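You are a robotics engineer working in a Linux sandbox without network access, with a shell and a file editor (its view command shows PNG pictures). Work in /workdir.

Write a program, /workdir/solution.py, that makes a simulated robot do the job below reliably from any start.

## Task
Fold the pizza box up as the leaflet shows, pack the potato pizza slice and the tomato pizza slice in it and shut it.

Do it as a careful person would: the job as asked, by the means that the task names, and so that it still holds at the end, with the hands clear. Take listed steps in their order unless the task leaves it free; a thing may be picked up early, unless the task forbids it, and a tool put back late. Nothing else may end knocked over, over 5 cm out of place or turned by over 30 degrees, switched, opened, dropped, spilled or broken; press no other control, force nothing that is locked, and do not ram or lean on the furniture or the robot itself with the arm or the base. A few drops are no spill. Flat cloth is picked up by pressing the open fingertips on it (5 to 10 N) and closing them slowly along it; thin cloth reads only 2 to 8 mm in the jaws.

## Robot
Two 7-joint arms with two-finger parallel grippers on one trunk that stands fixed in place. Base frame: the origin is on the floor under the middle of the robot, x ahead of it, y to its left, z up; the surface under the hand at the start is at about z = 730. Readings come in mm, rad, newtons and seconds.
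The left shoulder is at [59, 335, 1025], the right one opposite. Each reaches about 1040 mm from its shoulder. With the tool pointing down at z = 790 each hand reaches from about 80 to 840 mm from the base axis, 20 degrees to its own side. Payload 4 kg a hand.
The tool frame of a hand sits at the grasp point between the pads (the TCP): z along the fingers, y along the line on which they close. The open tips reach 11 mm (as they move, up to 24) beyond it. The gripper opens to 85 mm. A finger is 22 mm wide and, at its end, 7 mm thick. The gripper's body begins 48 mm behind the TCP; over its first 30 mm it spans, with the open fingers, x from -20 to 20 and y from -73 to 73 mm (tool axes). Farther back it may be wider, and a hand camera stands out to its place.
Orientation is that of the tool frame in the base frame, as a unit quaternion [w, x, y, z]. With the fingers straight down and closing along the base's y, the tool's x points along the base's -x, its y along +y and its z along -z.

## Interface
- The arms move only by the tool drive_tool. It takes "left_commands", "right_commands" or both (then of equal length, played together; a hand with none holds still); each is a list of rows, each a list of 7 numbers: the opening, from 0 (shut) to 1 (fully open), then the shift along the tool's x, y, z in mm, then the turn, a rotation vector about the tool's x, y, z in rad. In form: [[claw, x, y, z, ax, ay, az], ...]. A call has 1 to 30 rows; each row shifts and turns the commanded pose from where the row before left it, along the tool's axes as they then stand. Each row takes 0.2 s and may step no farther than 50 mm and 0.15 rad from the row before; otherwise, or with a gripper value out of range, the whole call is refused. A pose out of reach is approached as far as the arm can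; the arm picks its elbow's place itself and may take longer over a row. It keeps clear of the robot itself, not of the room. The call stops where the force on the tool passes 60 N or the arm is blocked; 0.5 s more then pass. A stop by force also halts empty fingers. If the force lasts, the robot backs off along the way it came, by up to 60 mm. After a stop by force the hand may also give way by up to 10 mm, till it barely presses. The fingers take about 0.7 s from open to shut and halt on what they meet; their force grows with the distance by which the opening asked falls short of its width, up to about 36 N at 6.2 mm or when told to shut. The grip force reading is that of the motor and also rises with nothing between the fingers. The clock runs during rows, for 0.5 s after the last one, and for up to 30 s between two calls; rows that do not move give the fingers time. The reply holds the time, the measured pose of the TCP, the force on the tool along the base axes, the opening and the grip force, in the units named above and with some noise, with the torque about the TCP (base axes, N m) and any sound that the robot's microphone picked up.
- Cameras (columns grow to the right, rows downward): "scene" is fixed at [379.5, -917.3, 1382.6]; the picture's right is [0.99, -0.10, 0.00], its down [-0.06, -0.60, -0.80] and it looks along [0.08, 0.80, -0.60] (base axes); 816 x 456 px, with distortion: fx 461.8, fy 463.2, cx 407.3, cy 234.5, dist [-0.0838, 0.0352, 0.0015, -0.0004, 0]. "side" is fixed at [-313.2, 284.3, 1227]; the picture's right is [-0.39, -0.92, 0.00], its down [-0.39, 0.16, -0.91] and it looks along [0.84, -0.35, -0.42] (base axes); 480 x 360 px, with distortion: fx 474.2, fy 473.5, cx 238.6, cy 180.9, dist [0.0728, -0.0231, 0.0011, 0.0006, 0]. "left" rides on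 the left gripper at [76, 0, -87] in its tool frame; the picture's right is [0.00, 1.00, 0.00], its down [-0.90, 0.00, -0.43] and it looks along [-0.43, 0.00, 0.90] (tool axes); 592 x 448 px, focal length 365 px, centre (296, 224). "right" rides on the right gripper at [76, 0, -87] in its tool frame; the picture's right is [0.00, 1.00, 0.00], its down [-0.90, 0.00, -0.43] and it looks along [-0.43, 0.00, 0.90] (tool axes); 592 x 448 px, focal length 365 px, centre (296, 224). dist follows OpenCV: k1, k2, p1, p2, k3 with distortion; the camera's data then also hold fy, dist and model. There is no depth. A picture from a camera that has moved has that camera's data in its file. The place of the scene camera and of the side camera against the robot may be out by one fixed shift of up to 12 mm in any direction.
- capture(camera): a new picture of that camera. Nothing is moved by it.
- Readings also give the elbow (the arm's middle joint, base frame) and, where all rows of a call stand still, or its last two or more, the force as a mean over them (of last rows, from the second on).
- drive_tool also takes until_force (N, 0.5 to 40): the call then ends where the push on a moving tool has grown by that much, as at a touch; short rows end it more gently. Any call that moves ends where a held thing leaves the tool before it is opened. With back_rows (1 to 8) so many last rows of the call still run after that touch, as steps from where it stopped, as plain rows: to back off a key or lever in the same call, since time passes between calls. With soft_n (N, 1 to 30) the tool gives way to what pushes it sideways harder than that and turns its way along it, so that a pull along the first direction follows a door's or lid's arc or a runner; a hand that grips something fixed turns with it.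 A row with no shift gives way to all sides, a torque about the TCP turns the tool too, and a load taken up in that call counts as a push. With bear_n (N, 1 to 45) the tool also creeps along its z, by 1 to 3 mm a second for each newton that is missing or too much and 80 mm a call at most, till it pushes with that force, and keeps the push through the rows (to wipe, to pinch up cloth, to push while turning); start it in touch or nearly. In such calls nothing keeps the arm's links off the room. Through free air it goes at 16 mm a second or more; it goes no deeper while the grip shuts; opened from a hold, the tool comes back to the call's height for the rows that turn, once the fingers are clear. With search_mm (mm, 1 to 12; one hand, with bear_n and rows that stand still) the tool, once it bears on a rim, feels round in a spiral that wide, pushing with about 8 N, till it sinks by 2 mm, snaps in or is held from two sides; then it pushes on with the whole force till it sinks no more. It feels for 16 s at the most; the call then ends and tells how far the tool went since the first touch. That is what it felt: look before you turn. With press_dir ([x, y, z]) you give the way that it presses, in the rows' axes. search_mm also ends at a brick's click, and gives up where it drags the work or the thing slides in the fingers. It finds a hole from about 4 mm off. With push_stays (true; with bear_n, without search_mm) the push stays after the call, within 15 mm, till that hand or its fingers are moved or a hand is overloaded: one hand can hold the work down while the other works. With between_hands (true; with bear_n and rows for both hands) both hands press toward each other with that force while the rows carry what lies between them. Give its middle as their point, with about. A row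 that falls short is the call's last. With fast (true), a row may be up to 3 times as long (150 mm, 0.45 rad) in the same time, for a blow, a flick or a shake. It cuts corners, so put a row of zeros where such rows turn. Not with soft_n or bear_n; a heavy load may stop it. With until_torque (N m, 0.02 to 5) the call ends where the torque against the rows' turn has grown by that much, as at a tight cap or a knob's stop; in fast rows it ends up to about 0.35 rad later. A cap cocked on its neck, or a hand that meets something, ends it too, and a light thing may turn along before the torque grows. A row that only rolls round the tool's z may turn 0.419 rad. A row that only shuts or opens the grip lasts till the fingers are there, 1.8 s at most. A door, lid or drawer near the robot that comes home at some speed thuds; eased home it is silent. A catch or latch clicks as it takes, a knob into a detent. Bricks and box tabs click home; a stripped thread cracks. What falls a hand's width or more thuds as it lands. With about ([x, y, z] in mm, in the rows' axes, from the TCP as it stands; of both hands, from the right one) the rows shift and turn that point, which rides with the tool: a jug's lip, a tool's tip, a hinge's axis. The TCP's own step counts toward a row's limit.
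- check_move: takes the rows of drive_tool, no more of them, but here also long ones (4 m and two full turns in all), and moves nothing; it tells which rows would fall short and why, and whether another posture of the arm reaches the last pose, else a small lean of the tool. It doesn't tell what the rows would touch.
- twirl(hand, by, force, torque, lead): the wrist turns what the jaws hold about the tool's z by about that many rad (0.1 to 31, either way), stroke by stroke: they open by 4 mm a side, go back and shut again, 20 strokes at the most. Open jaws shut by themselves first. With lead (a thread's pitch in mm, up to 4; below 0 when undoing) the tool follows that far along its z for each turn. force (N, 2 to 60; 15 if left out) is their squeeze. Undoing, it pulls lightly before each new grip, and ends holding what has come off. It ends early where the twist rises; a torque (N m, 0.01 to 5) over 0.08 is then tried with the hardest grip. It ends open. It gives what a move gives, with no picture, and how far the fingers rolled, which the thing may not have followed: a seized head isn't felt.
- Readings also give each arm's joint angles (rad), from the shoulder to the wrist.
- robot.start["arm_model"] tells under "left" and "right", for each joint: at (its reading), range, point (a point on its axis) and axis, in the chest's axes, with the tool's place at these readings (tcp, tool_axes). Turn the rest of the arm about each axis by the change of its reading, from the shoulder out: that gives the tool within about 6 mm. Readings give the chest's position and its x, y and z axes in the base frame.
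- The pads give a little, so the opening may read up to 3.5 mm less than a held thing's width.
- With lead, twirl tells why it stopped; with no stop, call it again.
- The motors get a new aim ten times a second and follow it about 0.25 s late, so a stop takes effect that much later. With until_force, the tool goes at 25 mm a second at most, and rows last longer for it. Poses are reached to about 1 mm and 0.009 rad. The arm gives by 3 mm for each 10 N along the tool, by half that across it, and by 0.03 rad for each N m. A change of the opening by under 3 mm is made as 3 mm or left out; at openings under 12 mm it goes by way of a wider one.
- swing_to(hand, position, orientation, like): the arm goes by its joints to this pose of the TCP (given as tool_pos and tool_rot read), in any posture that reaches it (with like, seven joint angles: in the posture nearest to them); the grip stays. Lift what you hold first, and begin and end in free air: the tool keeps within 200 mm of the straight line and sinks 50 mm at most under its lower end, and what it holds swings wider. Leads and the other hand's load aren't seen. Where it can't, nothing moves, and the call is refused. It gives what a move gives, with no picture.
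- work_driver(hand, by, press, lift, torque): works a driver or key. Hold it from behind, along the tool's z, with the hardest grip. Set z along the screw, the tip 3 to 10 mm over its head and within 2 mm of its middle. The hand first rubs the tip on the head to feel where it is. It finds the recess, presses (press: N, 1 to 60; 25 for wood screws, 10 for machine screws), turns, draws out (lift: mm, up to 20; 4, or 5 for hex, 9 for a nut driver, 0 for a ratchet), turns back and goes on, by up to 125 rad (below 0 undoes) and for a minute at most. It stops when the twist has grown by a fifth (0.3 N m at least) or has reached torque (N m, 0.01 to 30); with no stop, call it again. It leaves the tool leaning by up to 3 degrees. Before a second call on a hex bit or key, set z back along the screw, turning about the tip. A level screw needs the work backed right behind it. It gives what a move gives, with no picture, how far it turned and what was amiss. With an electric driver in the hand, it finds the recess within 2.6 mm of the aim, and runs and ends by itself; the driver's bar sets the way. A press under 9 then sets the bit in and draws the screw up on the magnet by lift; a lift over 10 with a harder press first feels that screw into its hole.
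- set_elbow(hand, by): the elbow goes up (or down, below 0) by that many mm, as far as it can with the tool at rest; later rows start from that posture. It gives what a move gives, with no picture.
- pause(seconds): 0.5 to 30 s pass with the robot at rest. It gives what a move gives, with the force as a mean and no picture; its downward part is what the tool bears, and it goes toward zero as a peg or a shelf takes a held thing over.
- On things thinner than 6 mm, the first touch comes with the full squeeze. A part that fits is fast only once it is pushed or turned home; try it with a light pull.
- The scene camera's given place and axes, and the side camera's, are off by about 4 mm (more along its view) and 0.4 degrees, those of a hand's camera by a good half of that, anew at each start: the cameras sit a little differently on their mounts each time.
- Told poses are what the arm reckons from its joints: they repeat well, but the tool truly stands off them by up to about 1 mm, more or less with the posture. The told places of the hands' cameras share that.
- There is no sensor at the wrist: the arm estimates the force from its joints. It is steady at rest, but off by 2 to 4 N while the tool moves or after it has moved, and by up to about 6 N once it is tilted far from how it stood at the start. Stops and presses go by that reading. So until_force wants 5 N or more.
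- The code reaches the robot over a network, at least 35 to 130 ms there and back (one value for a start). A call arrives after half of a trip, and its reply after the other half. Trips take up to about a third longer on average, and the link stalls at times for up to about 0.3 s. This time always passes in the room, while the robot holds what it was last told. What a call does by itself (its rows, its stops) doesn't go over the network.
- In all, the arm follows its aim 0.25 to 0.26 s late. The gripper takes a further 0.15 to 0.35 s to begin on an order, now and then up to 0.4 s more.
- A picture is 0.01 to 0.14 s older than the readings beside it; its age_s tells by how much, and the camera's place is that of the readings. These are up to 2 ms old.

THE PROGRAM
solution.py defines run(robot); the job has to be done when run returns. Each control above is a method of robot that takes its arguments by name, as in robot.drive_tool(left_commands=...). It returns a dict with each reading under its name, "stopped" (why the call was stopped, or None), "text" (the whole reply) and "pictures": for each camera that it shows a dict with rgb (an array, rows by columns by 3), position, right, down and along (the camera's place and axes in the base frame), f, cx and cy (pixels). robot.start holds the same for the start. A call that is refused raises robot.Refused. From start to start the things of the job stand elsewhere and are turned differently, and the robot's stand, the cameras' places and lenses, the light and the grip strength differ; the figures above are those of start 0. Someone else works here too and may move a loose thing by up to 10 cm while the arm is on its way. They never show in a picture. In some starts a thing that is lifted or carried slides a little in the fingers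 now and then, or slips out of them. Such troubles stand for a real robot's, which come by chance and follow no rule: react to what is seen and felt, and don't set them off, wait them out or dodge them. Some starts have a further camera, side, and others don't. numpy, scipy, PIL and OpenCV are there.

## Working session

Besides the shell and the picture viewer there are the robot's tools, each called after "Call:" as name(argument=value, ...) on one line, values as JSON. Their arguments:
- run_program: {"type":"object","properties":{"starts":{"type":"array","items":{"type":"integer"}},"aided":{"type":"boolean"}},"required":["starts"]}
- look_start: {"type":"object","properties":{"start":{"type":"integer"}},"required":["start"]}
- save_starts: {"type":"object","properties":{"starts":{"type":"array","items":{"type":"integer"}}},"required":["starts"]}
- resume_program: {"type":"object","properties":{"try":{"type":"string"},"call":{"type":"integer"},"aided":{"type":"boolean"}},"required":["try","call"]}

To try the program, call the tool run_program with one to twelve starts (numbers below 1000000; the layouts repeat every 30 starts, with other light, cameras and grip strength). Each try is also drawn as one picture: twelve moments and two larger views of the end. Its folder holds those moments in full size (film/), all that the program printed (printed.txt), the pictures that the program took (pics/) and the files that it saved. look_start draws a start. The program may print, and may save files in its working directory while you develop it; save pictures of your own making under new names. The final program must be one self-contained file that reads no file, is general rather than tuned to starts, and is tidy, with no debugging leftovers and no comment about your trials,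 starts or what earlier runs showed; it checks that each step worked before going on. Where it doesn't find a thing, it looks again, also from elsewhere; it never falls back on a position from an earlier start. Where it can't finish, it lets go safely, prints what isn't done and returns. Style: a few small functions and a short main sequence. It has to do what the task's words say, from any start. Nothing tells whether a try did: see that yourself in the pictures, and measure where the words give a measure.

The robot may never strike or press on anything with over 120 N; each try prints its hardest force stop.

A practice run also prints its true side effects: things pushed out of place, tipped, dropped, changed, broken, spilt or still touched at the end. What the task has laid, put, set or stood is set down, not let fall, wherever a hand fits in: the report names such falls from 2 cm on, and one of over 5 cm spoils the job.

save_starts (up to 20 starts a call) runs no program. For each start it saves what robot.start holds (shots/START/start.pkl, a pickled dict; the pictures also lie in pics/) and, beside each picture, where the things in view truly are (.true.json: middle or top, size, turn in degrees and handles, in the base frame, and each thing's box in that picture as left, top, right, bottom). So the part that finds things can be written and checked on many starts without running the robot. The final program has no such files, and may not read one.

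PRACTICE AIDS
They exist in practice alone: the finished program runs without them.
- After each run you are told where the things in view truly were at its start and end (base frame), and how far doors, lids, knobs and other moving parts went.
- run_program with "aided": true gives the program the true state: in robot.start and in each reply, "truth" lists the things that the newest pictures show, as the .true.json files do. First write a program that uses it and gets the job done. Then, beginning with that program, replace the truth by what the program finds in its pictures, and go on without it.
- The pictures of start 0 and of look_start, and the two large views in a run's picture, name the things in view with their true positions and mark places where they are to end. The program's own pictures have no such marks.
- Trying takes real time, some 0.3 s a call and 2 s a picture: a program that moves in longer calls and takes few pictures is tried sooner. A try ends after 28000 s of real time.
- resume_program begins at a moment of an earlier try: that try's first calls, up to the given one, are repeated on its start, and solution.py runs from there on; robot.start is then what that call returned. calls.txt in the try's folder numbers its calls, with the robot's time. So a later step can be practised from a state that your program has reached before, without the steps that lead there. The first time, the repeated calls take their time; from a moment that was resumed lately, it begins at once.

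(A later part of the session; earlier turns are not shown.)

```bash
cd /workdir && ls && wc -l lib1.py steps1.py main1.py src/*.py && cat lib1.py
```

```text
ik.py
layouts.py
lg
lib0.py
lib1.py
main0.py
main1.py
mont.py
pics
rect.py
runs
shots
solution.py
src
start0
steps1.py
steps1_v39.py
t.py
truth.py
tv.py
v
  118 lib1.py
  165 steps1.py
   21 main1.py
  124 src/a_base.py
  195 src/b_vision.py
  623 total
import numpy as np, cv2, pickle, time
from scipy.spatial.transform import Rotation as Rot
np.set_printoptions(suppress=True,linewidth=200,precision=2)
A=lambda *a: np.array(a[0] if len(a)==1 else a,float)
rad=np.radians
X,Y,Z=np.eye(3)
def unit(v):
    v=A(v); return v/np.linalg.norm(v)
def quat(R):
    q=Rot.from_matrix(R).as_quat(); return [float(q[3]),float(q[0]),float(q[1]),float(q[2])]
def mat(q): return Rot.from_quat([q[1],q[2],q[3],q[0]]).as_matrix()
def rv(v): return Rot.from_rotvec(v).as_matrix()
def rot(ax,deg): return rv(A(ax)*rad(deg))
def frame(z,y):
    z=unit(z); y=A(y); y=unit(y-z*(y@z)); return np.column_stack([np.cross(y,z),y,z])
def framex(z,x): return frame(z,np.cross(z,x))
CAMP=A([76,0,-87.]); CAMA=unit([-0.4312,0,0.9023])
def cam_pose(pos,along,right):
    Rc=frame(along,right); Rt=Rc@frame(CAMA,[0,1,0]).T
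    return A(pos)-Rt@CAMP,Rt
def ext(w): return np.sqrt(57.5**2-(w/2-5.7)**2)-33.7
SHORT={'left side':'LS','right side':'RS','left front ear':'LFE','right front ear':'RFE','left back ear':'LBE','right back ear':'RBE','front wall':'FW','wall top':'WT','inner wall':'IW','back wall':'BW','lid':'LID','left lid wing':'LW','right lid wing':'RW','lid flap':'FL'}
LOG=open('log.txt','w')
def say(*a): print(*a,file=LOG,flush=True)
class Bot:
    def __init__(s,robot):
        s.r=robot; s.last=robot.start; s.g={h:min(1,robot.start[h+'_grip_width']/85) for h in('left','right')}
        s.cmd={h:s.pose(h) for h in s.g}; s.T={}; s.ang={}; s.upd(robot.start); s.c=A(0,0,0); s.B=np.eye(3); s.t0=time.time(); s.saved={}; s.resumed=robot.start['clock']>0.01
        if s.resumed:
            import glob
            k=A(s.key()); k4=k*[4,1,1,1,1,1,1]
            for f in sorted(glob.glob('/workdir/runs/*/state.pkl'))[::-1]:
                d=pickle.load(open(f,'rb')); dist=lambda q: min(np.abs(A(q)-k).max(),np.abs(A(q)-k4).max()); m=min(d,key=dist)
                if dist(m)<0.9: s.cmd,s.g,s.c,s.B,T=d[m]; s.T={**T,**s.T}; say('resumed from',f); break
            else: raise SystemExit('NO STATE')
    def key(s): return (round(s.last["clock"],1)/4,*s.last['left_tool_pos'],*s.last['right_tool_pos'])
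    def save(s):
        s.saved[s.key()]=(dict(s.cmd),dict(s.g),s.c,s.B,dict(s.T)); pickle.dump(s.saved,open('state.pkl','wb'))
    def upd(s,r):
        s.last={**s.last,**r}
        for t in r.get('truth') or []: s.T[t['name']]=t
    def setbox(s):
        t=s.T['pizza box']; s.c=A(t['centre'][0],t['centre'][1],730); s.B=rot(Z,t['yaw'])
    def pose(s,h): return A(s.last[h+'_tool_pos']),mat(s.last[h+'_tool_rot'])
    def tip(s,h):
        p,R=s.pose(h); return s.B.T@(p+R[:,2]*ext(s.last[h+'_grip_width'])-s.c)
    def W(s,tip,R,w=0,off=(0,0,0)):
        "box-frame fingertip pose -> waypoint"
        R=s.B@R
        return (s.c+s.B@A(tip)-R@(A(off)+Z*ext(w)),R,w/85)
    def rows(s,h,way,step=40,turn=0.14):
        p,R=s.cmd[h]; out=[]; g0=s.g[h]
        for w in way:
            p1=A(w[0]); R1=R if w[1] is None else w[1]; g=g0 if len(w)<3 or w[2] is None else w[2]
            st=w[3] if len(w)>3 else step
            r=Rot.from_matrix(R.T@R1).as_rotvec()
            roll=np.linalg.norm(p1-p)<1e-6 and np.linalg.norm(r[:2])<1e-6
            n=max(1,int(np.ceil(max(np.linalg.norm(p1-p)/st,np.linalg.norm(r)/(0.41 if roll else turn)))))
            d=(p1-p)/n
            for i in range(n):
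                out.append([float(g),0,0,0,0,0,float(r[2]/n)] if roll else [float(g),*map(float,R.T@d),*map(float,r/n)]); R=R@rv(r/n)
            p=p1; g0=g
        s.g[h]=g0; s.cmd[h]=(p,R)
        return out
    def state(s):
        o=''
        for t in s.last.get('truth') or []:
            n=t['name'].replace('pizza box ','')
            if n in SHORT and abs(t['now']-s.ang.get(n,0))>0.9: o+=f" {SHORT[n]}={t['now']:.0f}"; s.ang[n]=t['now']
            if n=='pizza box': o=' box=%.0f,%.0f,%.0f'%tuple(s.B.T@(A(t['centre'])-s.c))+f" y{t['yaw']:.0f}"+(f" tilt{t['tilt']}" if t['tilt'] else '')+o
        return o
    def log(s,hs,tag=''):
        o=f"[{s.last['clock']:.1f}] {tag}"
        for h in hs:
            p,R=s.pose(h)
            f=lambda v: ','.join(f'{x:.0f}' for x in v); o+=f" {h[0].upper()} t({f(s.tip(h))}) e({f(s.B.T@(p-s.cmd[h][0]))}) F({f(s.B.T@A(s.last[h+'_contact_force']))}) w{s.last[h+'_grip_width']}"+(f' da{da:.0f}' if (da:=np.degrees(Rot.from_matrix(R.T@s.cmd[h][1]).magnitude()))>2.5 else '')
        extra=[l for l in s.last['text'].split('\n') if not l.startswith(('clock','left_','right_','chest','left joints','right joints','stops so far'))]
        say(o,'|',s.state(),*[e.replace('the force on the tool changed by as much as was asked','touch').split('; the commanded')[0] for e in extra])
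    def go(s,h,way,step=40,tag='',**kw):
        s.both({h:way},step,tag,**kw); return s.last
    def both(s,ways,step=40,tag='',**kw):
        ways={h:list(w) for h,w in ways.items()}; hs=list(ways)
        for attempt in range(4):
            rows={}; ends={}
            for h,way in ways.items():
                rows[h]=[]; ends[h]=[]
                for w in way: rows[h]+=s.rows(h,[w],step); ends[h].append(len(rows[h]))
            n=max(map(len,rows.values()))
            for h in rows: rows[h]+=[[s.g[h],0,0,0,0,0,0]]*(n-len(rows[h]))
            for i in range(0,n,30):
                s.upd(s.r.drive_tool(**{h+'_commands':rows[h][i:i+30] for h in rows},**kw))
                if s.last['stopped']: break
            s.log(hs,tag)
            if s.last['stopped'] or 'out of reach' in s.last['text'] or 'bear_n' in kw or 'soft_n' in kw:
                for h in ways: s.cmd[h]=s.pose(h)
            if 'left the tool' not in str(s.last['stopped']): break
            import re
            k=i+int(re.search(r'row (\d+)',s.last['text']).group(1))
            ways={h:[w for w,e in zip(ways[h],ends[h]) if e>=k] or ways[h][-1:] for h in ways}
        s.save()
        if 'passed its' in s.last['text']: raise SystemExit('force stop')
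    def sync(s,*hs):
        for h in hs: s.cmd[h]=s.pose(h)
        s.save()
    def rel(s,h,d,step=40,tag='',**kw):
        p,R=s.cmd[h]; return s.go(h,[(p+s.B@A(d),R)],step,tag,**kw)
    def snap(s,cam,name=None):
        r=s.r.capture(camera=cam); s.upd(r); P=r['pictures'][cam]
        if name:
            cv2.imwrite(name+'.png',P['rgb'][...,::-1]); pickle.dump(P,open(name+'.pkl','wb'))
        say('  snap',cam,name,s.state(),f'real {time.time()-s.t0:.0f}')
        s.save(); return P
DOWN=framex(-Z,X)   # box frame: tool x along box x

def ori(az,lx=0,ly=0): return rot(Y,ly)@rot(X,lx)@framex(-Z,[np.cos(rad(az)),np.sin(rad(az)),0])
L,R_='left','right'
def allang(b):
    say('ANG',' '.join(f"{v}={b.T['pizza box '+k]['now']:.0f}" for k,v in SHORT.items() if 'pizza box '+k in b.T))
```

```bash
cd /workdir && cat steps1.py
```

```text
OWN={L:-1,R_:1}; OTHER={L:R_,R_:L}
def lean(h,deg,ly=0): return ori(90*OWN[h],-OWN[h]*deg,ly)
def ready(b):
    p={h:b.c+b.B@A(0,OWN[h]*170,260) for h in OWN}
    b.both({h:[(p[h],b.B@ori(0),0)]+[(p[h],b.B@ori(-OWN[h]*a),0) for a in (90,180,270)] for h in OWN},tag='ready')
def side(b,sx,y=30):
    H=lean(L,30)
    def Q(u,z,w=70,ln=5):
        R=lean(R_,0,sx*ln); sg=np.sign(R[0,1])*sx
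        return b.W((sx*(86.5+u),y,z),R,w,(0,sg*w/2,0))
    b.both({L:[b.W((0,-15,80),H),b.W((0,-15,10),H)],R_:[Q(57,80),Q(57,5)]})
    b.both({L:[b.W((0,-18,-14),H),b.W((6*sx,-18,-14),H)],R_:[Q(55,-0.5)]*6+[Q(38,0)]},4.5,tag='load')
    arc=lambda a,r,dz,**k: Q((50-r)*np.cos(rad(a)),(50-r)*np.sin(rad(a))+dz,**k)
    b.go(R_,[arc(a,11,2) for a in (3,6,10,14,18,22,26,30,34)],10,tag='a30')
    b.go(R_,[Q(50,20),Q(56,12),Q(56,1),Q(50,1),Q(46,2)]+[arc(a,5,-4) for a in (14,20,27,34,42,50)],10,tag='a50')
    b.go(R_,[arc(a,4,-4,w=w,ln=l) for a,w,l in ((58,65,4),(66,55,3),(74,45,2),(82,30,1),(88,16,0))],10,tag='a88')
    P=lambda a,w,r=22: b.W(A(sx*86.5,y,1.3)+rot(Y,-sx*(a-90))@A(0,0,r),lean(R_,0,-sx*(a-90)),w)
    b.go(R_,[P(90,14,30),P(90,14),P(90,0),P(90,0),P(90,0)],15,tag='pinch')
    b.go(L,[b.W((0,-20,15),H),b.W((0,-100,90),H)])
    b.go(R_,[P(t,0) for t in np.linspace(90,137,7)]+[P(137,0)]*15,tag='over')
    b.go(R_,[P(t,0) for t in np.linspace(130,90,6)]+[P(90,45)]*3+[P(90,45,85)],tag='open')
def hold(b,h,y=30):
    H=lean(h,30); s=OWN[h]
    return [b.W((0,s*y,80),H),b.W((0,s*y,10),H)],[b.W((0,s*(y+2),-8),H)]
def ear(b,h,sx,shut=16):
    sy=OWN[h]; R=lean(h,0)
    E=lambda u,v,w=0,z=22: b.W((sx*(86.5+u),sy*(88.3+v),z),R,w)
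    b.go(h,[E(38,38,0,75),E(38,38)],tag='ear')
    b.go(h,[E(10,40),E(-8,38),E(-22,30),E(-20,24,25),E(-10,18,50),E(-7,12,60)],12,tag='e90')
    b.go(h,[E(-7,-10,60),E(-7,-28,60)],12,tag='e130')
    b.go(h,[E(-7,-28,shut)]*8,tag='squeeze')
    b.go(h,[E(-7,-28,60)]*3+[E(-7,-5,60,35),E(-7,10,60,75)],20,tag='off')


V=lambda l=0: ori(180,l)
cs=lambda a: A(np.cos(rad(a)),np.sin(rad(a)))
def curl(b):
    def K(a,w,l): return b.W((0,-91.5-a[0],a[1]),V(l),w,(0,-w/2,0))
    T=lambda z,dy=0: b.W((0,-146+dy,z),lean(R_,42),0,(11,0,0))
    F=lambda a: b.W((0,-91.5-a[0],a[1]),V(0),0,(0,6.5,0))
    b.both({R_:[T(110,40),T(90),T(8)],L:[b.W((0,-220,120),ori(225)),F((112,80)),F((112,4))]})
    b.both({R_:[T(2),T(-13)],L:[F((110,-1))]*5+[F((96,-0.5))]},4.5,tag='load')
    b.go(L,[F(A(56.5,1)+39.5*cs(a)) for a in (2,5,10,15,20,26,32,38,44,50)],10,tag='a50')
    C=lambda a,r,dz,l,w=25: K(A(56.5,dz)+r*cs(a),w,l)
    b.go(L,[F((100,28)),F((118,22))],15,tag='back')
    a,p=hold(b,R_,35)
    b.go(R_,[T(20,10),T(90,40)]+a); b.go(R_,p,5)
    G=lambda a,r,dz: F(A(56.5,dz)+r*cs(a))
    b.go(L,[F((116,1)),F((105,1))]+[G(a,43,-5) for a in (16,24,32,42,55)],15,tag='c55')
    b.go(L,[G(a,38,-2) for a in (70,85,100,115,130,142,153,153,153)],15,tag='c150')
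    b.go(L,[G(a,42,0) for a in (130,100,75)]+[K((95,35),60,35)],25,tag='back')
    b.go(L,[K((80,20),60,40),K((66,6),60,40)],25,tag='under')
    b.go(L,[K(54*cs(6),60,40)],5,tag='load')
    b.go(L,[K(54*cs(a),60,40) for a in (12,18,25,32,40)],15,tag='f40')
    b.go(L,[K(54*cs(a),62,40) for a in (50,60,68)],15,tag='f65')
    b.go(L,[K(56*cs(a),65,40) for a in (50,35)]+[K((68,25),70,40),K((56,12),70,40)],15,tag='back')
def roll(b):
    def K(a,w,l): return b.W((0,-91.5-a[0],a[1]),V(l),w,(0,-w/2,0))
    def K2(a,c):
        d=A(a)-A(c); return K(a,np.hypot(*d),np.degrees(np.arctan2(-d[1],d[0])))
    out=lambda a,r=43: A(0,1.3)+r*cs(a)+1.3*cs(a-90)
    inn=lambda a,d,r: A(0,1.3)+56.5*cs(a)+r*cs(d)+1.3*cs(d-90)
    if not b.resumed or b.last['clock']<130:
        b.setbox()
        b.go(L,[K(out(20),70,42),K(out(32),70,46),K(out(45),68,50)],15,tag='seat')
        b.go(L,[K(out(55),66,52),K(out(68),65,53),K(out(82),65,53)],15,tag='f80')
        b.go(L,[K(out(84),42,53)]*3,15,tag='w42')
    b.go(L,[K2(out(84),inn(80,160,37))],15,tag='d160')
    G=lambda w,z,y=96: b.W((0,y,z),lean(R_,0),w)
    b.go(R_,[b.W((0,36,10),lean(R_,30))],3,tag='free')
    b.go(R_,[b.W((0,45,70),lean(R_,20)),G(85,80),G(85,80),G(85,66)]); b.snap('right','r0')
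    b.go(R_,[G(85,58),G(82,54),G(76,50),G(70,46),G(66,42),G(66,36),G(66,30)],tag='ears')
    b.go(L,[K2(out(84),inn(80,170,37)),K2(out(84),inn(80,180,37))],15,tag='d180')
    b.go(L,[K2(out(84),inn(80,192,37))],15,tag='d190'); b.snap('left','l1')
    b.go(L,[K2(out(85,40),inn(82,202,36)),K2(out(85,37),inn(82,214,35))],15,tag='d214'); b.snap('left','l2')
    b.go(L,[K((5,32),26,0),K((4,28),20,0)],15,tag='d3'); b.snap('left','l3')
    b.go(L,[K((2,24),12,0)]*3,15,tag='d4'); b.snap('left','l4')
    b.go(L,[K((-3,24),0,0)]*4,15,tag='shut'); b.snap('left','l5')
def lidframe(bw,ld):
    d=bw+ld; H=A(0,91.5,1.3)+50.5*A(0,*cs(bw)); return H,A(0,*cs(d)),A(0,*cs(d+90))
def lid_up(b):
    b.setbox()
    K=lambda a,w,l: b.W((0,142+a[0],a[1]),ori(180,-l),w,(0,w/2,0))
    F=lambda a,l=0: b.W((0,142+a[0],a[1]),ori(180,-l),0,(0,-6.5,0))
    H=lean(L,33)
    b.go(R_,[b.W((40,150,160),lean(R_,0)),b.W((0,300,120),ori(135),0)]); b.sync(L,R_)
    b.both({L:[b.W((0,-70,120),ori(225)),b.W((0,10,100),H),b.W((0,25,12),H)],R_:[F((223,80)),F((223,5))]})
    b.both({L:[b.W((0,28,-10),H)],R_:[F((221,-2.5))]*5+[F((210.5,-2))]},4.5,tag='load')
    b.go(R_,[F(211*cs(a)) for a in (0,0.5,1,2,4,7,10,14,18,22)],15,tag='a22')
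    b.go(R_,[F(211.5*cs(a)) for a in (26,30,34,38,42,45)],15,tag='a45')
    b.go(R_,[F(213*cs(35)),F(222*cs(25)),F((240,90))],25,tag='back')
    b.go(R_,[K((250,60),85,50),K((225,10),85,50),K((195,10),85,50)],25,tag='under'); b.snap('right','r0')
    b.go(R_,[K(193*cs(a),85,50) for a in (10,18,26,32)],25,tag='a35')
    b.go(R_,[K(193*cs(32),w,50) for w in (70,56,42,28,14)]+[K(193*cs(32),0,50)]*4,25,tag='pinch'); b.snap('right','r1')
    P=lambda a,r,l,w=0: b.W(A(0,91.5,1.3)+r*A(0,*cs(a)),ori(180,-l),w)
    p=b.tip(R_)-A(0,91.5,1.3); a0=np.degrees(np.arctan2(p[2],p[1])); r0=np.hypot(*p[1:])
    b.go(R_,[P(a0+5,r0,45),P(a0+5,r0+20,45)],4,tag='taut',until_force=7)
    p=b.tip(R_)-A(0,91.5,1.3); a0=np.degrees(np.arctan2(p[2],p[1])); r0=np.hypot(*p[1:]); say('r0',r0)
    for a in (50,65,80,90,100,106,110):
        b.go(R_,[P(a,r0,max(-16,84-a))],20,tag=f'a{a}')
    b.go(R_,[P(110,r0,-16)]*10,tag='hold')
    Q=lambda a,r,w: b.W(A(0,91.5,1.3)+r*A(0,*cs(a)),ori(180,min(16,a-84)),w,(0,w/2,0))
    b.go(R_,[Q(108,r0,0),Q(100,r0,0),Q(98,r0,40),Q(95,r0,80),Q(95,r0,80)],30,tag='open')
    for a in (85,75,65,55): b.go(R_,[Q(a,r0,80)],30,tag=f'a{a}')
    b.go(R_,[Q(55,r0+70,80)],30,tag='off')
def wing(b,sx,bw,ld,ln=22,top=146):
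    H,al,n=lidframe(bw,ld)
    def G(t,w,up=0,r=31):
        ra=sx*X*np.cos(rad(t))+n*np.sin(rad(t)); a=al*np.cos(rad(ln))+ra*np.sin(rad(ln))
        return b.W(H+sx*82*X+al*134+ra*r+a*up,framex(-a,ra),w)
    b.go(R_,[G(0,80,110)],tag='above')
    b.go(R_,[G(0,80)]+[G(0,0)]*6,25,tag='pinch'); b.snap('right',f'w{sx}')
    b.go(R_,[G(t,0) for t in np.linspace(0,90,13)],tag='t90')
    b.go(R_,[G(t,0) for t in np.linspace(90,top,9)]+[G(top,0)]*15,tag='top'); b.snap('right',f'x{sx}')
    b.go(R_,[G(t,0) for t in np.linspace(top,88,9)]+[G(88,30)]*3+[G(88,30,110)],tag='open')
def flap(b,bw,ld,top=110):
    def G(bw,ld,t,w,r=14):
        H,al,n=lidframe(bw,ld); return b.W(H+173*al+r*A(0,*cs(bw+ld+t)),ori(180,bw+ld+t-90),w)
    b.go(R_,[G(bw,ld,0,70,110)],tag='above')
    b.go(R_,[G(bw,ld,0,70)]+[G(bw,ld,0,0)]*6,25,tag='pinch')
    b.go(R_,[G(bw-18*t/top,ld-6*t/top,t,0) for t in np.linspace(0,top,13)]+[G(bw-18,ld-6,top,0)]*10,tag='top')
    b.go(R_,[G(bw-5,ld,t,0) for t in (top-15,top-30,top*.55)]+[G(bw-5,ld,top*.55,40)]*3+[G(bw-5,ld,top*.55,40,100)],tag='open')
def pack(b,name,x,grip=46.5):
    t=b.T[name]; c=A(t['centre']); R=rot(Z,t['yaw']+90)@ori(0)
    if R[:,0]@b.cmd[L][1][:,0]<0: R=rot(Z,180)@R
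    G=lambda z,w: (A(c[0],c[1],730+z+ext(w)),R,w/85)
    if b.last['left_grip_width']>60:
        b.go(L,[G(110,72),G(19,72)]); b.go(L,[G(19,grip)]*4)
    else: b.go(L,[G(60,grip)]*3)
    say(b.last['left_gripper_force'])
    Rb=ori(-90)
    if (b.B@Rb)[:,0]@R[:,0]<0: Rb=ori(90)
    P=lambda z,w: b.W((x,0,z),Rb,w)
    b.go(L,[G(110,grip),P(110,grip),P(30,grip)],tag='carry'); b.snap('left','c%d'%x)
    b.go(L,[P(9.5,grip)],8,tag='down')
    b.go(L,[P(9.5,58)]*3+[P(110,58),P(110,72)],tag='up'); b.snap('left','d%d'%x); say(b.T[name])
def shut(b):
    b.setbox()
    def pt(bw,ld,s,off=-1.3):
        H,al,n=lidframe(bw,ld); return (H+s*al+off*n)[1:]
    def FR(p,l,w=0): return b.W((0,*p),ori(180,-l),w,(0,-w/2-6.5*(w==0),0))
    def VV(f,r):
        d=A(r)-A(f); return FR(f,np.degrees(np.arctan2(-d[1],d[0])),np.hypot(*d))
    RK=lambda p,w=40: b.W((0,*p),lean(L,25),w,(-11,0,0))
    b.both({L:[RK((-105,110)),RK((-105,42)),RK((-93.5,42))],R_:[FR((330,220),35),FR(pt(32,16,160,-30),35),FR(pt(32,16,160,-8),35)]}); b.sync(L,R_)
    for c in ((45,20,160),(60,24,150),(75,28,130),(85,35,100),(88,48,75),(90,60,60)):
        b.go(R_,[FR(pt(*c),35)],15,tag=str(c))
    f=pt(90,60,60)
    b.go(R_,[FR(f,25),FR(f,25,20),FR(f,25,40),FR(f,25,60),FR(f,25,80),FR(f,35,80),FR(f,44,80),VV(f,(93.5,29))],tag='V')
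    b.go(R_,[VV(pt(90,66,60),(93.5,29))],5,tag='V24'); b.snap('scene','s0')
    def fl(ph,t,r):
        H,al,n=lidframe(90,90-ph); d=180-ph+t
        return (H+173*al)[1:]+r*cs(d)+1.3*cs(d-90)
    b.go(L,[RK((-125,45)),RK((-125,105)),RK(fl(24,55,30))],tag='flap')
    for t in (70,85,100): b.go(L,[RK(fl(24,t,30))],5,tag=f't{t}')
    for ph,r in ((20,30),(16,29),(13,27),(11,24)):
        b.both({L:[RK(fl(ph,100,r))],R_:[VV(pt(90,90-ph,60),(93.5,29))]},15,tag=f'ph{ph}')
    b.snap('scene','s1'); b.snap('left','l1')
    b.go(L,[RK((-100,66)),RK((-100,115))],10,tag='L off')
    b.go(R_,[VV(pt(90,84,60),(93.5,29))],3,tag='V6')
    b.go(L,[RK((-55,115)),RK((-55,80))])
    for z in (72,66,61,56): b.go(L,[RK((-55,z))],3,tag='press')
    b.go(R_,[FR((32,75),25,80),FR((50,150),25,80)],15,tag='R off')
    b.go(L,[RK((-55,66)),RK((-55,130))],8,tag='L off'); b.r.pause(seconds=5)
    b.snap('scene','s2'); b.snap('left','l2'); allang(b)
```

```bash
cd /workdir && cat src/a_base.py src/b_vision.py
```

```text
"""Fold the pizza box, pack both slices and shut it.

Lengths are in mm and angles in degrees. The box frame lies on the table under the
middle of the box's floor: y points from the front wall to the lid, z points up.
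"""
import re

import cv2
import numpy as np
from scipy.spatial.transform import Rotation

TABLE = 730.0
L, R = "left", "right"
X, Y, Z = np.eye(3)


class Trouble(Exception):
    """A step did not work and could not be put right."""


# ---------------------------------------------------------------- geometry

def vec(*values):
    return np.array(values, float)


def cs(angle):
    return vec(np.cos(np.radians(angle)), np.sin(np.radians(angle)))


def turn(axis, angle):
    return Rotation.from_rotvec(np.radians(angle) * np.asarray(axis, float)).as_matrix()


def wrap(angle, period=360.0):
    return (angle + period / 2) % period - period / 2


def pointing(z, x):
    """Tool axes with the fingers along z and the camera's side toward x."""
    z = z / np.linalg.norm(z)
    y = np.cross(z, x)
    y /= np.linalg.norm(y)
    return np.column_stack([np.cross(y, z), y, z])


def upright(azimuth, to_y=0.0, to_x=0.0):
    """Fingers down with the camera toward azimuth, then the wrist leant toward +y and +x."""
    return turn(Y, to_x) @ turn(X, -to_y) @ pointing(-Z, vec(*cs(azimuth), 0))


def tip_reach(width):
    """How far the fingertips stand beyond the TCP at this opening."""
    return np.sqrt(57.5 ** 2 - (width / 2 - 5.7) ** 2) - 33.7


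# ---------------------------------------------------------------- the box's model

CARD = 2.6


def both_halves(half):
    return half + [(-x, y) for x, y in reversed(half)]


def blank_panels():
    """name: (parent, a point of the crease, outward direction, outline), all in the flat blank."""
    panels = {
        "floor": (None, (0, 0), (1, 0), both_halves([(86.5, -91.5), (86.5, 91.5)])),
        "front": ("floor", (0, -91.5), (0, -1), both_halves([(88.5, -91.5), (88.5, -141.5)])),
        "top": ("front", (0, -141.5), (0, -1), both_halves([(88.5, -141.5), (88.5, -148)])),
        "inner": ("top", (0, -148), (0, -1), both_halves(
            [(84, -148), (80.7, -195.8), (64, -195.8), (62, -198.8), (33, -198.8), (31, -195.8)])),
        "back": ("floor", (0, 91.5), (0, 1), both_halves([(88.5, 91.5), (88.5, 142)])),
        "lid": ("back", (0, 142), (0, 1), both_halves([(83, 142), (83, 315)])),
        "flap": ("lid", (0, 315), (0, 1), both_halves([(77.7, 315), (65.6, 357)])),
    }
    for sx in (1, -1):
        def mirrored(outline, sy=1):
            return [(sx * x, sy * y) for x, y in outline]
        panels["side", sx] = ("floor", (sx * 86.5, 0), (sx, 0), mirrored(
            [(86.5, -88.3), (136.5, -88.3), (136.5, 88.3), (86.5, 88.3)]))
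        panels["wing", sx] = ("lid", (sx * 82, 0), (sx, 0), mirrored(
            [(82, 147), (96, 152.5), (111, 170), (124, 194), (124, 292), (82, 309)]))
        for sy in (1, -1):
            panels["ear", sx, sy] = (("side", sx), (0, sy * 88.3), (0, sy), mirrored(
                [(89.7, 88.3), (134.7, 88.3), (134.7, 126), (124.5, 147), (89.7, 147)], sy))
    return panels


PANELS = blank_panels()


class Box:
    """Where the box lies and how far each of its creases is folded."""

    def __init__(self, x, y, yaw):
        self.state = {"x": x, "y": y, "yaw": yaw, **dict.fromkeys(PANELS, 0.0)}

    def __getitem__(self, key):
        return self.state[key]

    def changed(self, changes):
        other = Box(0, 0, 0)
        other.state = {**self.state, **changes}
        return other

    def frame(self):
        return vec(self["x"], self["y"], TABLE), turn(Z, self["yaw"])

    def placements(self):
        """For each panel the (shift, rotation) that takes its flat points into the base frame."""
        origin, axes = self.frame()
        placed = {None: (origin + CARD / 2 * Z, axes)}
        for name, (parent, point, outward, _) in PANELS.items():
            shift, axes = placed[parent]
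            folded = axes @ turn(np.cross(vec(*outward, 0), Z), self[name])
            placed[name] = (shift + (axes - folded) @ vec(*point, 0), folded)
        return placed

    def outlines(self):
        placed = self.placements()
        return {name: placed[name][0] + np.array(panel[3]) @ placed[name][1][:, :2].T
                for name, panel in PANELS.items()}


# ---------------------------------------------------------------- vision

def edge_samples(spacing=7.0):
    """Points along all panels' edges: panel number, flat point and flat direction of the edge."""
    rows = []
    for number, panel in enumerate(PANELS.values()):
        outline = np.array(panel[3], float)
        for a, b in zip(outline, np.roll(outline, -1, axis=0)):
            length = np.linalg.norm(b - a)
            count = int(length // spacing)
            for t in (np.arange(count) + 0.5) / max(count, 1):
                rows.append((number, *(a + t * (b - a)), *((b - a) / length)))
    rows = np.array(rows)
    return rows[:, 0].astype(int), rows[:, 1:3], rows[:, 3:]


EDGE_PANEL, EDGE_POINT, EDGE_ALONG = edge_samples()


def edge_points(box):
    """The edge samples in the base frame, with their edges' directions and panels' normals."""
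    placed = box.placements()
    shift = np.array([placed[name][0] for name in PANELS])[EDGE_PANEL]
    axes = np.array([placed[name][1] for name in PANELS])[EDGE_PANEL]
    return (shift + np.einsum("nij,nj->ni", axes[:, :, :2], EDGE_POINT),
            np.einsum("nij,nj->ni", axes[:, :, :2], EDGE_ALONG), axes[:, :, 2])


def sample(image, pixels):
    pixels = pixels.astype(np.float32)
    return cv2.remap(image, pixels[..., 0], pixels[..., 1], cv2.INTER_LINEAR)


class View:
    """A picture from a hand's camera, its pixels sorted into table and card by their colour."""

    def __init__(self, picture, mount, opening):
        self.mount = mount
        self.position = np.array(picture["position"], float)
        self.axes = np.column_stack([picture[key] for key in ("right", "down", "along")])
        self.focal, self.centre = picture["f"], vec(picture["cx"], picture["cy"]) - 0.5
        rgb = cv2.GaussianBlur(picture["rgb"].astype(np.float32), (0, 0), 0.8) + 1
        rows, columns = np.indices(rgb.shape[:2])
        beside = np.maximum(0, np.abs(columns - self.centre[0]) - 42 - 1.6 * opening)
        self.clear = rows < self.centre[1] + 0.085 * self.focal + 0.6 * beside
        lit = self.clear & (rgb.max(axis=2) > 35)
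        red, blue = np.log(rgb[..., 0] / rgb[..., 1]), np.log(rgb[..., 2] / rgb[..., 1])
        green = lit & (red < -0.04) & (blue < -0.08)
        self.red = (red - (np.median(red[green]) if green.any() else -0.14)) / 0.335
        self.blue = blue - (np.median(blue[green]) if green.any() else -0.23)
        self.bright = rgb[..., 1]
        self.table = (lit & (self.red < 0.28) & (np.abs(self.blue) < 0.13)).astype(np.float32)
        self.card = (lit & (self.red > 0.7) & (self.red < 1.9)).astype(np.float32)

    def camera(self, mount=None):
        mount = self.mount if mount is None else mount
        return self.position + self.axes @ mount[:3], self.axes @ turn(mount[3:], 1)

    def project(self, points, mount=None):
        position, axes = self.camera(mount)
        local = (points - position) @ axes
        return self.centre + self.focal * local[..., :2] / np.maximum(local[..., 2:], 5)

    def silhouette(self, box):
        mask = np.zeros(self.clear.shape, np.uint8)
        for outline in box.outlines().values():
            cv2.fillPoly(mask, [np.round(self.project(outline) * 8).astype(np.int32)], 1, shift=3)
        return mask

    def overlap(self, box):
        """Card pixels less table pixels under the box's silhouette."""
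        return float(np.sum((self.card - self.table)[self.silhouette(box) > 0]))

    def find_edges(self, box, reach):
        """For the silhouette's samples: numbers, outward normals and where card meets table."""
        points, along, normal = edge_points(box)
        pixels = self.project(points)
        out = (self.project(points + along) - pixels) @ [[0, 1], [-1, 0]]
        out /= np.linalg.norm(out, axis=1, keepdims=True) + 1e-9
        mask = self.silhouette(box).astype(np.float32)
        steps = vec(-5, -2.5, 2.5, 5)[:, None, None]
        covered = sample(mask, pixels + steps * out) > 0.2
        before, after = covered[:2].any(axis=0), covered[2:].any(axis=0)
        out[after] *= -1
        index = np.flatnonzero(before != after)
        if not len(index):
            return index, out[index], pixels[index]
        pixels, out = pixels[index], out[index]
        skin = np.abs(np.sum((self.project(points + normal * CARD / 2)[index] - pixels) * out, 1))
        pixels = pixels + skin[:, None] * out
        offsets = np.arange(-reach - 3, reach + 4.0)
        line = pixels[:, None] + offsets[:, None] * out[:, None]
        red, card, table = (sample(image, line) for image in (self.red, self.card, self.table))
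        inner, outer = red[:, 3:-4], red[:, 4:-3]
        crossing = (inner >= 0.5) & (outer < 0.5) & (card[:, 1:-6] > 0.5) & (table[:, 6:-1] > 0.5)
        place = offsets[3:-4] + (inner - 0.5) / np.maximum(inner - outer, 1e-6)
        place = np.where(crossing, place, np.inf)
        place = place[np.arange(len(index)), np.abs(place).argmin(axis=1)]
        found = np.isfinite(place)
        place = (place - skin)[found]
        return index[found], out[found], pixels[found] + place[:, None] * out[found]


def fit_box(box, views, spread, reaches=(12, 8, 5, 3, 3), calibrate=False):
    """Fit the named parts of the box's state to its silhouettes in the views.

    spread tells for each of them how far off it may be. With calibrate, the cameras' mounts
    are fitted too. Returns the box and the number of edge samples that agree with it.
    """
    keys = list(spread)
    mounts = list({id(view.mount): view.mount for view in views}.values()) if calibrate else []
    scale = vec(*spread.values(), *[2.3, 2.3, 2.3, 0.25, 0.25, 0.25] * len(mounts))
    prior = vec(*[box[key] for key in keys], *[0] * 6 * len(mounts))
    values = np.concatenate([prior[:len(keys)], *mounts])

    def unpack(values):
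        fitted = values[len(keys):].reshape(-1, 6)
        return box.changed(dict(zip(keys, values))), {id(m): f for m, f in zip(mounts, fitted)}

    def misses(values):
        trial, fitted = unpack(values)
        points = edge_points(trial)[0]
        return np.concatenate([
            np.sum((view.project(points[index], fitted.get(id(view.mount))) - edge) * out, axis=1)
            for view, (index, out, edge) in zip(views, edges)])

    for reach in reaches:
        edges = [view.find_edges(unpack(values)[0], reach) for view in views]
        miss = misses(values)
        slope = np.column_stack([(misses(values + 0.01 * step) - miss) / 0.01
                                 for step in np.diag(scale)])
        change = np.zeros(len(values))
        for _ in range(6):
            weight = 0.3 / (1 + ((miss + slope @ change) / (0.25 * reach)) ** 2)
            change = -np.linalg.solve(slope.T * weight @ slope + np.eye(len(values)),
                                      slope.T * weight @ miss + (values - prior) / scale)
        values = values + change * scale
        for mount in mounts:
            mount[:] = unpack(values)[1][id(mount)]
    return unpack(values)[0], int(np.sum(np.abs(misses(values)) < 1.5))


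CELL = 4.0
MAP_CORNER = vec(100, -900)
MAP_SIZE = (250, 400)


def map_cells(points):
    """Base-frame points as (column, row) of the table's map."""
    return ((points[..., :2] - MAP_CORNER) / CELL)[..., ::-1]


def table_map(views):
    """The table from above: where any view shows bare table, and where the views show card."""
    rows, columns = np.indices(MAP_SIZE) * CELL
    points = np.dstack([rows + MAP_CORNER[0], columns + MAP_CORNER[1], np.full(MAP_SIZE, TABLE)])
    table, card, seen = np.zeros((3, *MAP_SIZE), np.float32)
    for view in views:
        pixels = view.project(points)
        table += sample(view.table, pixels) > 0.9
        card += sample(view.card, pixels)
        seen += sample(view.clear.astype(np.float32), pixels)
    bare = cv2.morphologyEx((table > 0).astype(np.uint8), cv2.MORPH_OPEN, np.ones((2, 2)))
    return bare, card / np.maximum(seen, 1) * (1 - bare)


def footprint(box, margin=0.0):
    """The cells of the table's map that the box covers."""
    mask = np.zeros(MAP_SIZE, np.uint8)
    for outline in box.outlines().values():
        cv2.fillPoly(mask, [np.round(map_cells(outline) * 8).astype(np.int32)], 1, shift=3)
    return cv2.distanceTransform(1 - mask, cv2.DIST_L2, 3) * CELL <= margin


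def find_blank(views):
    """The flat blank's place by a search over the whole table, or None."""
    bare, card = table_map(views)
    half = 100
    middle = MAP_CORNER + half * CELL
    best = (0.0, None)
    for yaw in range(0, 360, 4):
        trial = Box(*middle, yaw)
        inside, near = (footprint(trial, margin)[:2 * half + 1, :2 * half + 1].astype(np.float32)
                        for margin in (0, 24))
        score = (cv2.filter2D(card - 2.0 * bare, -1, inside / inside.sum())
                 + cv2.filter2D(bare.astype(np.float32), -1, (near - inside) / (near - inside).sum()))
        row, column = np.unravel_index(score.argmax(), MAP_SIZE)
        if score.max() > best[0]:
            best = (score.max(), Box(*(MAP_CORNER + CELL * vec(row, column)), yaw))
    if best[0] < 0.9:
        return None
    box, support = fit_box(best[1], views, {"x": 10, "y": 10, "yaw": 5})
    return box if support > 150 else None
```

```bash
cd /workdir && cat main1.py; echo ------; sed -n '/^def run/,$p' runs/030_start8/solution.py; echo ------; sed -n '/^def run/,$p' runs/017_start8/solution.py; echo -----; sed -n '/^def run/,$p' runs/027_start8/solution.py; echo -----;  sed -n '/^def run/,$p' runs/028_start8/solution.py; echo -----; sed -n '/^def run/,$p' runs/036_start8/solution.py; echo -----; sed -n '/^def run/,$p' runs/039_start8/solution.py; echo; cat lg; cat ik.py
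```

```text
def run(robot):
    b=Bot(robot); views=[]
    def take(h,tag):
        P=b.snap(h); views.append(dict(P,hand=h,tag=tag,tool=b.pose(h),truth=dict(b.T))); pickle.dump(views,open('views.pkl','wb'))
    b.B=rot(Z,180)
    for a in (0,90,180,270):
        b.both({L:[(A(470,170,1080),b.B@ori(a),0)],R_:[(A(470,-300,1080),b.B@ori(-a),0)]},tag='survey')
        take(L,f'far{a}'); take(R_,f'far{a}')
    b.setbox(); yaw=b.T['pizza box']['yaw']%360
    H=ori(90)
    b.go(R_,[b.W((0,70,200),H,40)]); take(R_,'near')
    b.go(R_,[b.W((0,70,8),H,40)]); b.go(R_,[b.W((0,70,-5),H,40)],4,tag='press')
    c0=b.c.copy(); c1=c0+A(0,-30,0); way=[]
    for t in np.linspace(0,1,8)[1:]:
        b.c=c0+(c1-c0)*t; b.B=rot(Z,yaw+(185-yaw)*t*0.5); way.append(b.W((0,70,-5),H,40))
    b.go(R_,way,15,tag='drag'); say('want',yaw+(185-yaw)*.5)
    b.go(R_,[b.W((0,70,8),H,40),b.W((0,70,200),H,0)]); take(R_,'after')
    b.go(R_,[b.W((0,70,15),H,0)])
    b.both({L:[b.W((0,-100,200),lean(L,30),0),b.W((0,-50,20),lean(L,30),0)]}); b.go(L,[b.W((0,-50,-10),lean(L,30),0)],5,tag='anchor')
    b.go(R_,[b.W((0,70,-10),H,0)],5,until_force=6); say(b.last['text'])
    b.log([L,R_]); b.go(L,[b.W((0,-50,100),lean(L,30),0)]);b.go(R_,[b.W((0,70,100),H,0)])
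------
def run(robot):
    b=Bot(robot); b.setbox()
    M=lambda v,z,w,ly=0: b.W((0,-91.5-v,z),ori(180,0,ly),w)
    b.go(L,[M(-6,30,20)]*3+[M(-8,22,20,-5),M(-8,14,20,-15)],5,tag='deep')
    b.go(L,[M(-4,14,0,-15)]*5,tag='shut')
    b.go(L,[M(-4,14,18,-15)]*3+[M(-4,9,18,-15)],tag='loose')
    b.go(L,[M(-3.5,9,0,-15)]*5,tag='shut')
    P=lambda z: b.W((50,-87,z),ori(90,-10,30),0)
    b.go(R_,[b.W((0,96,80),lean(R_,0),66),b.W((50,20,90),ori(90,-10,30),0),P(85),P(66)],25,tag='Roff')
    b.go(L,[M(-3.5,9,9,-15)]*5,tag='light')
    for z in (58,54,50,46,42): b.go(R_,[P(z)],2,tag='press')
    b.go(L,[M(-3.5,9,40,-15)]*5,tag='open')
    b.go(R_,[P(90)],10,tag='up')
    b.go(L,[M(-3.5,90,40,0)],tag='up')
    b.snap('left','l'); b.snap('scene','s'); allang(b)
------
def run(robot):
    b=Bot(robot); b.setbox()
    ready(b)
    for sx in (1,-1):
        side(b,sx); b.setbox()
    for h in (R_,L):
        o=OTHER[h]; a,p=hold(b,o)
        b.go(o,a); b.go(o,p,5)
        for sx in (-1,1) if h==R_ else (1,-1): ear(b,h,sx,16 if sx>0 else 20)
        b.both({o:[b.W((0,OWN[o]*30,20),lean(o,30)),b.W((0,OWN[o]*130,100),lean(o,30))],h:[b.W((0,OWN[h]*100,100),lean(h,20))]})
        b.setbox()
    allang(b); front(b)
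    b.snap('scene','s'); b.snap('left','l'); b.snap('right','r'); allang(b)
-----
def run(robot):
    b=Bot(robot); b.setbox()
    curl(b); roll(b)
    b.snap('scene','s'); b.snap('right','r'); allang(b)
-----
def run(robot):
    b=Bot(robot)
    roll(b)
    b.snap('scene','s'); b.snap('right','r'); allang(b)
-----
def run(robot):
    b=Bot(robot)
    lid_up(b); b.snap('scene','s0'); allang(b)
    bw,ld=b.T['pizza box back wall']['now'],b.T['pizza box lid']['now']
    if bw<20: return
    b.setbox()
    wing(b,-1,bw,ld); allang(b)
    wing(b,1,bw,ld); b.snap('scene','s1'); allang(b)
    flap(b,bw,ld)
    b.snap('right','r'); b.snap('scene','s2'); allang(b)
-----
def run(robot):
    b=Bot(robot); b.setbox(); b.sync(L,R_)
    b.go(L,[b.W((0,25,15),lean(L,33)),b.W((0,-20,130),lean(L,10))]); b.sync(L)
    b.go(R_,[b.W((0,330,300),ori(180),0)])
    p,R=cam_pose((483,217,1010),-Z,-Y)
    b.go(L,[(b.c+A(0,200,250),b.B@ori(180),1),(p,R,1)]); b.snap('left','board')
    pack(b,'potato pizza slice',37); pack(b,'tomato pizza slice',-37)
    shut(b)

#!/bin/bash
d=$(ls -dt /workdir/runs/${1:-}* | head -1); cut -c1-${2:-200} $d/log.txt | grep -v '  snap' | sed 's/ |  box=/ |/; s/out of reach, approached as far as the arm can/OOR/; s/(1 is at the shoulder)//'
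import pickle,numpy as np
from scipy.spatial.transform import Rotation as Rot
from scipy.optimize import least_squares
from truth import truth
rv=lambda v: Rot.from_rotvec(v).as_matrix()
rot=lambda ax,d: rv(np.array(ax,float)*np.radians(d))
X,Y,Z=np.eye(3)
class Arm:
    def __init__(s,st,h):
        m=st['arm_model'][h]; s.q0=np.array(m['at']); s.rg=np.array(m['range']); s.C=np.array(st['chest axes']).T; s.o=np.array(st['chest position'])
        s.P=np.array(m['point']); s.Ax=np.array(m['axis']); s.tcp=np.array(m['tcp']); s.R0=np.array(m['tool_axes']).T
    def fk(s,q,pts=False):
        R=np.eye(3); t=np.zeros(3); J=[]
        for p,a,d in zip(s.P,s.Ax,q-s.q0):
            J.append(s.C@(R@p+t)+s.o); r=rv(a*d); t=t+R@(p-r@p); R=R@r
        o=s.C@(R@s.tcp+t)+s.o,s.C@R@s.R0
        return (*o,np.array(J)) if pts else o
    def ik(s,p,R,q=None):
        q=s.q0 if q is None else q
        def f(x):
            a,B=s.fk(x); return np.r_[a-p,200*Rot.from_matrix(R.T@B).as_rotvec(),0.3*(x-q)]
        r=least_squares(f,np.clip(q,s.rg[:,0]+.06,s.rg[:,1]-.06),bounds=(s.rg[:,0]+.05,s.rg[:,1]-.05),max_nfev=60)
        return r.x,np.linalg.norm(r.fun[:6])
def ori(az,lx=0,ly=0):
    x=np.array([np.cos(np.radians(az)),np.sin(np.radians(az)),0]); z=-Z
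    return rot(Y,ly)@rot(X,lx)@np.column_stack([x,np.cross(z,x),z])
def layout(n):
    st=pickle.load(open(f'shots/{n}/start.pkl','rb')); T=truth(n); b=T['pizza box']
    return st,T,np.array([*b['centre'][:2],730.]),rot(Z,b['yaw'])
if __name__=='__main__':
    np.set_printoptions(suppress=True,precision=1,linewidth=200)
    for n in range(30):
        st,T,c,B=layout(n); a=Arm(st,'right'); q=a.q0
        for az in (0,-45,-90): q,e=a.ik(c+B@[0,100,200],B@ori(az),q)
        o=[]
        for l in (20,40,55,62,70):
            q,e=a.ik(c+B@[0,70,55],B@ori(-90,-l),q); o.append(round(e))
        f=lambda k: (B.T@(np.array(T[k]['centre'])-c))[:2].round().astype(int).tolist()+[round((T[k]['yaw']-T['pizza box']['yaw']+180)%360-180)] if k in T else None
        print(n,c[:2].astype(int),int(T['pizza box']['yaw']%360),o[2:],q[[3,5,6]],'pot',f('potato pizza slice'),'tom',f('tomato pizza slice'),'leaf',f('pizza box leaflet'))
```

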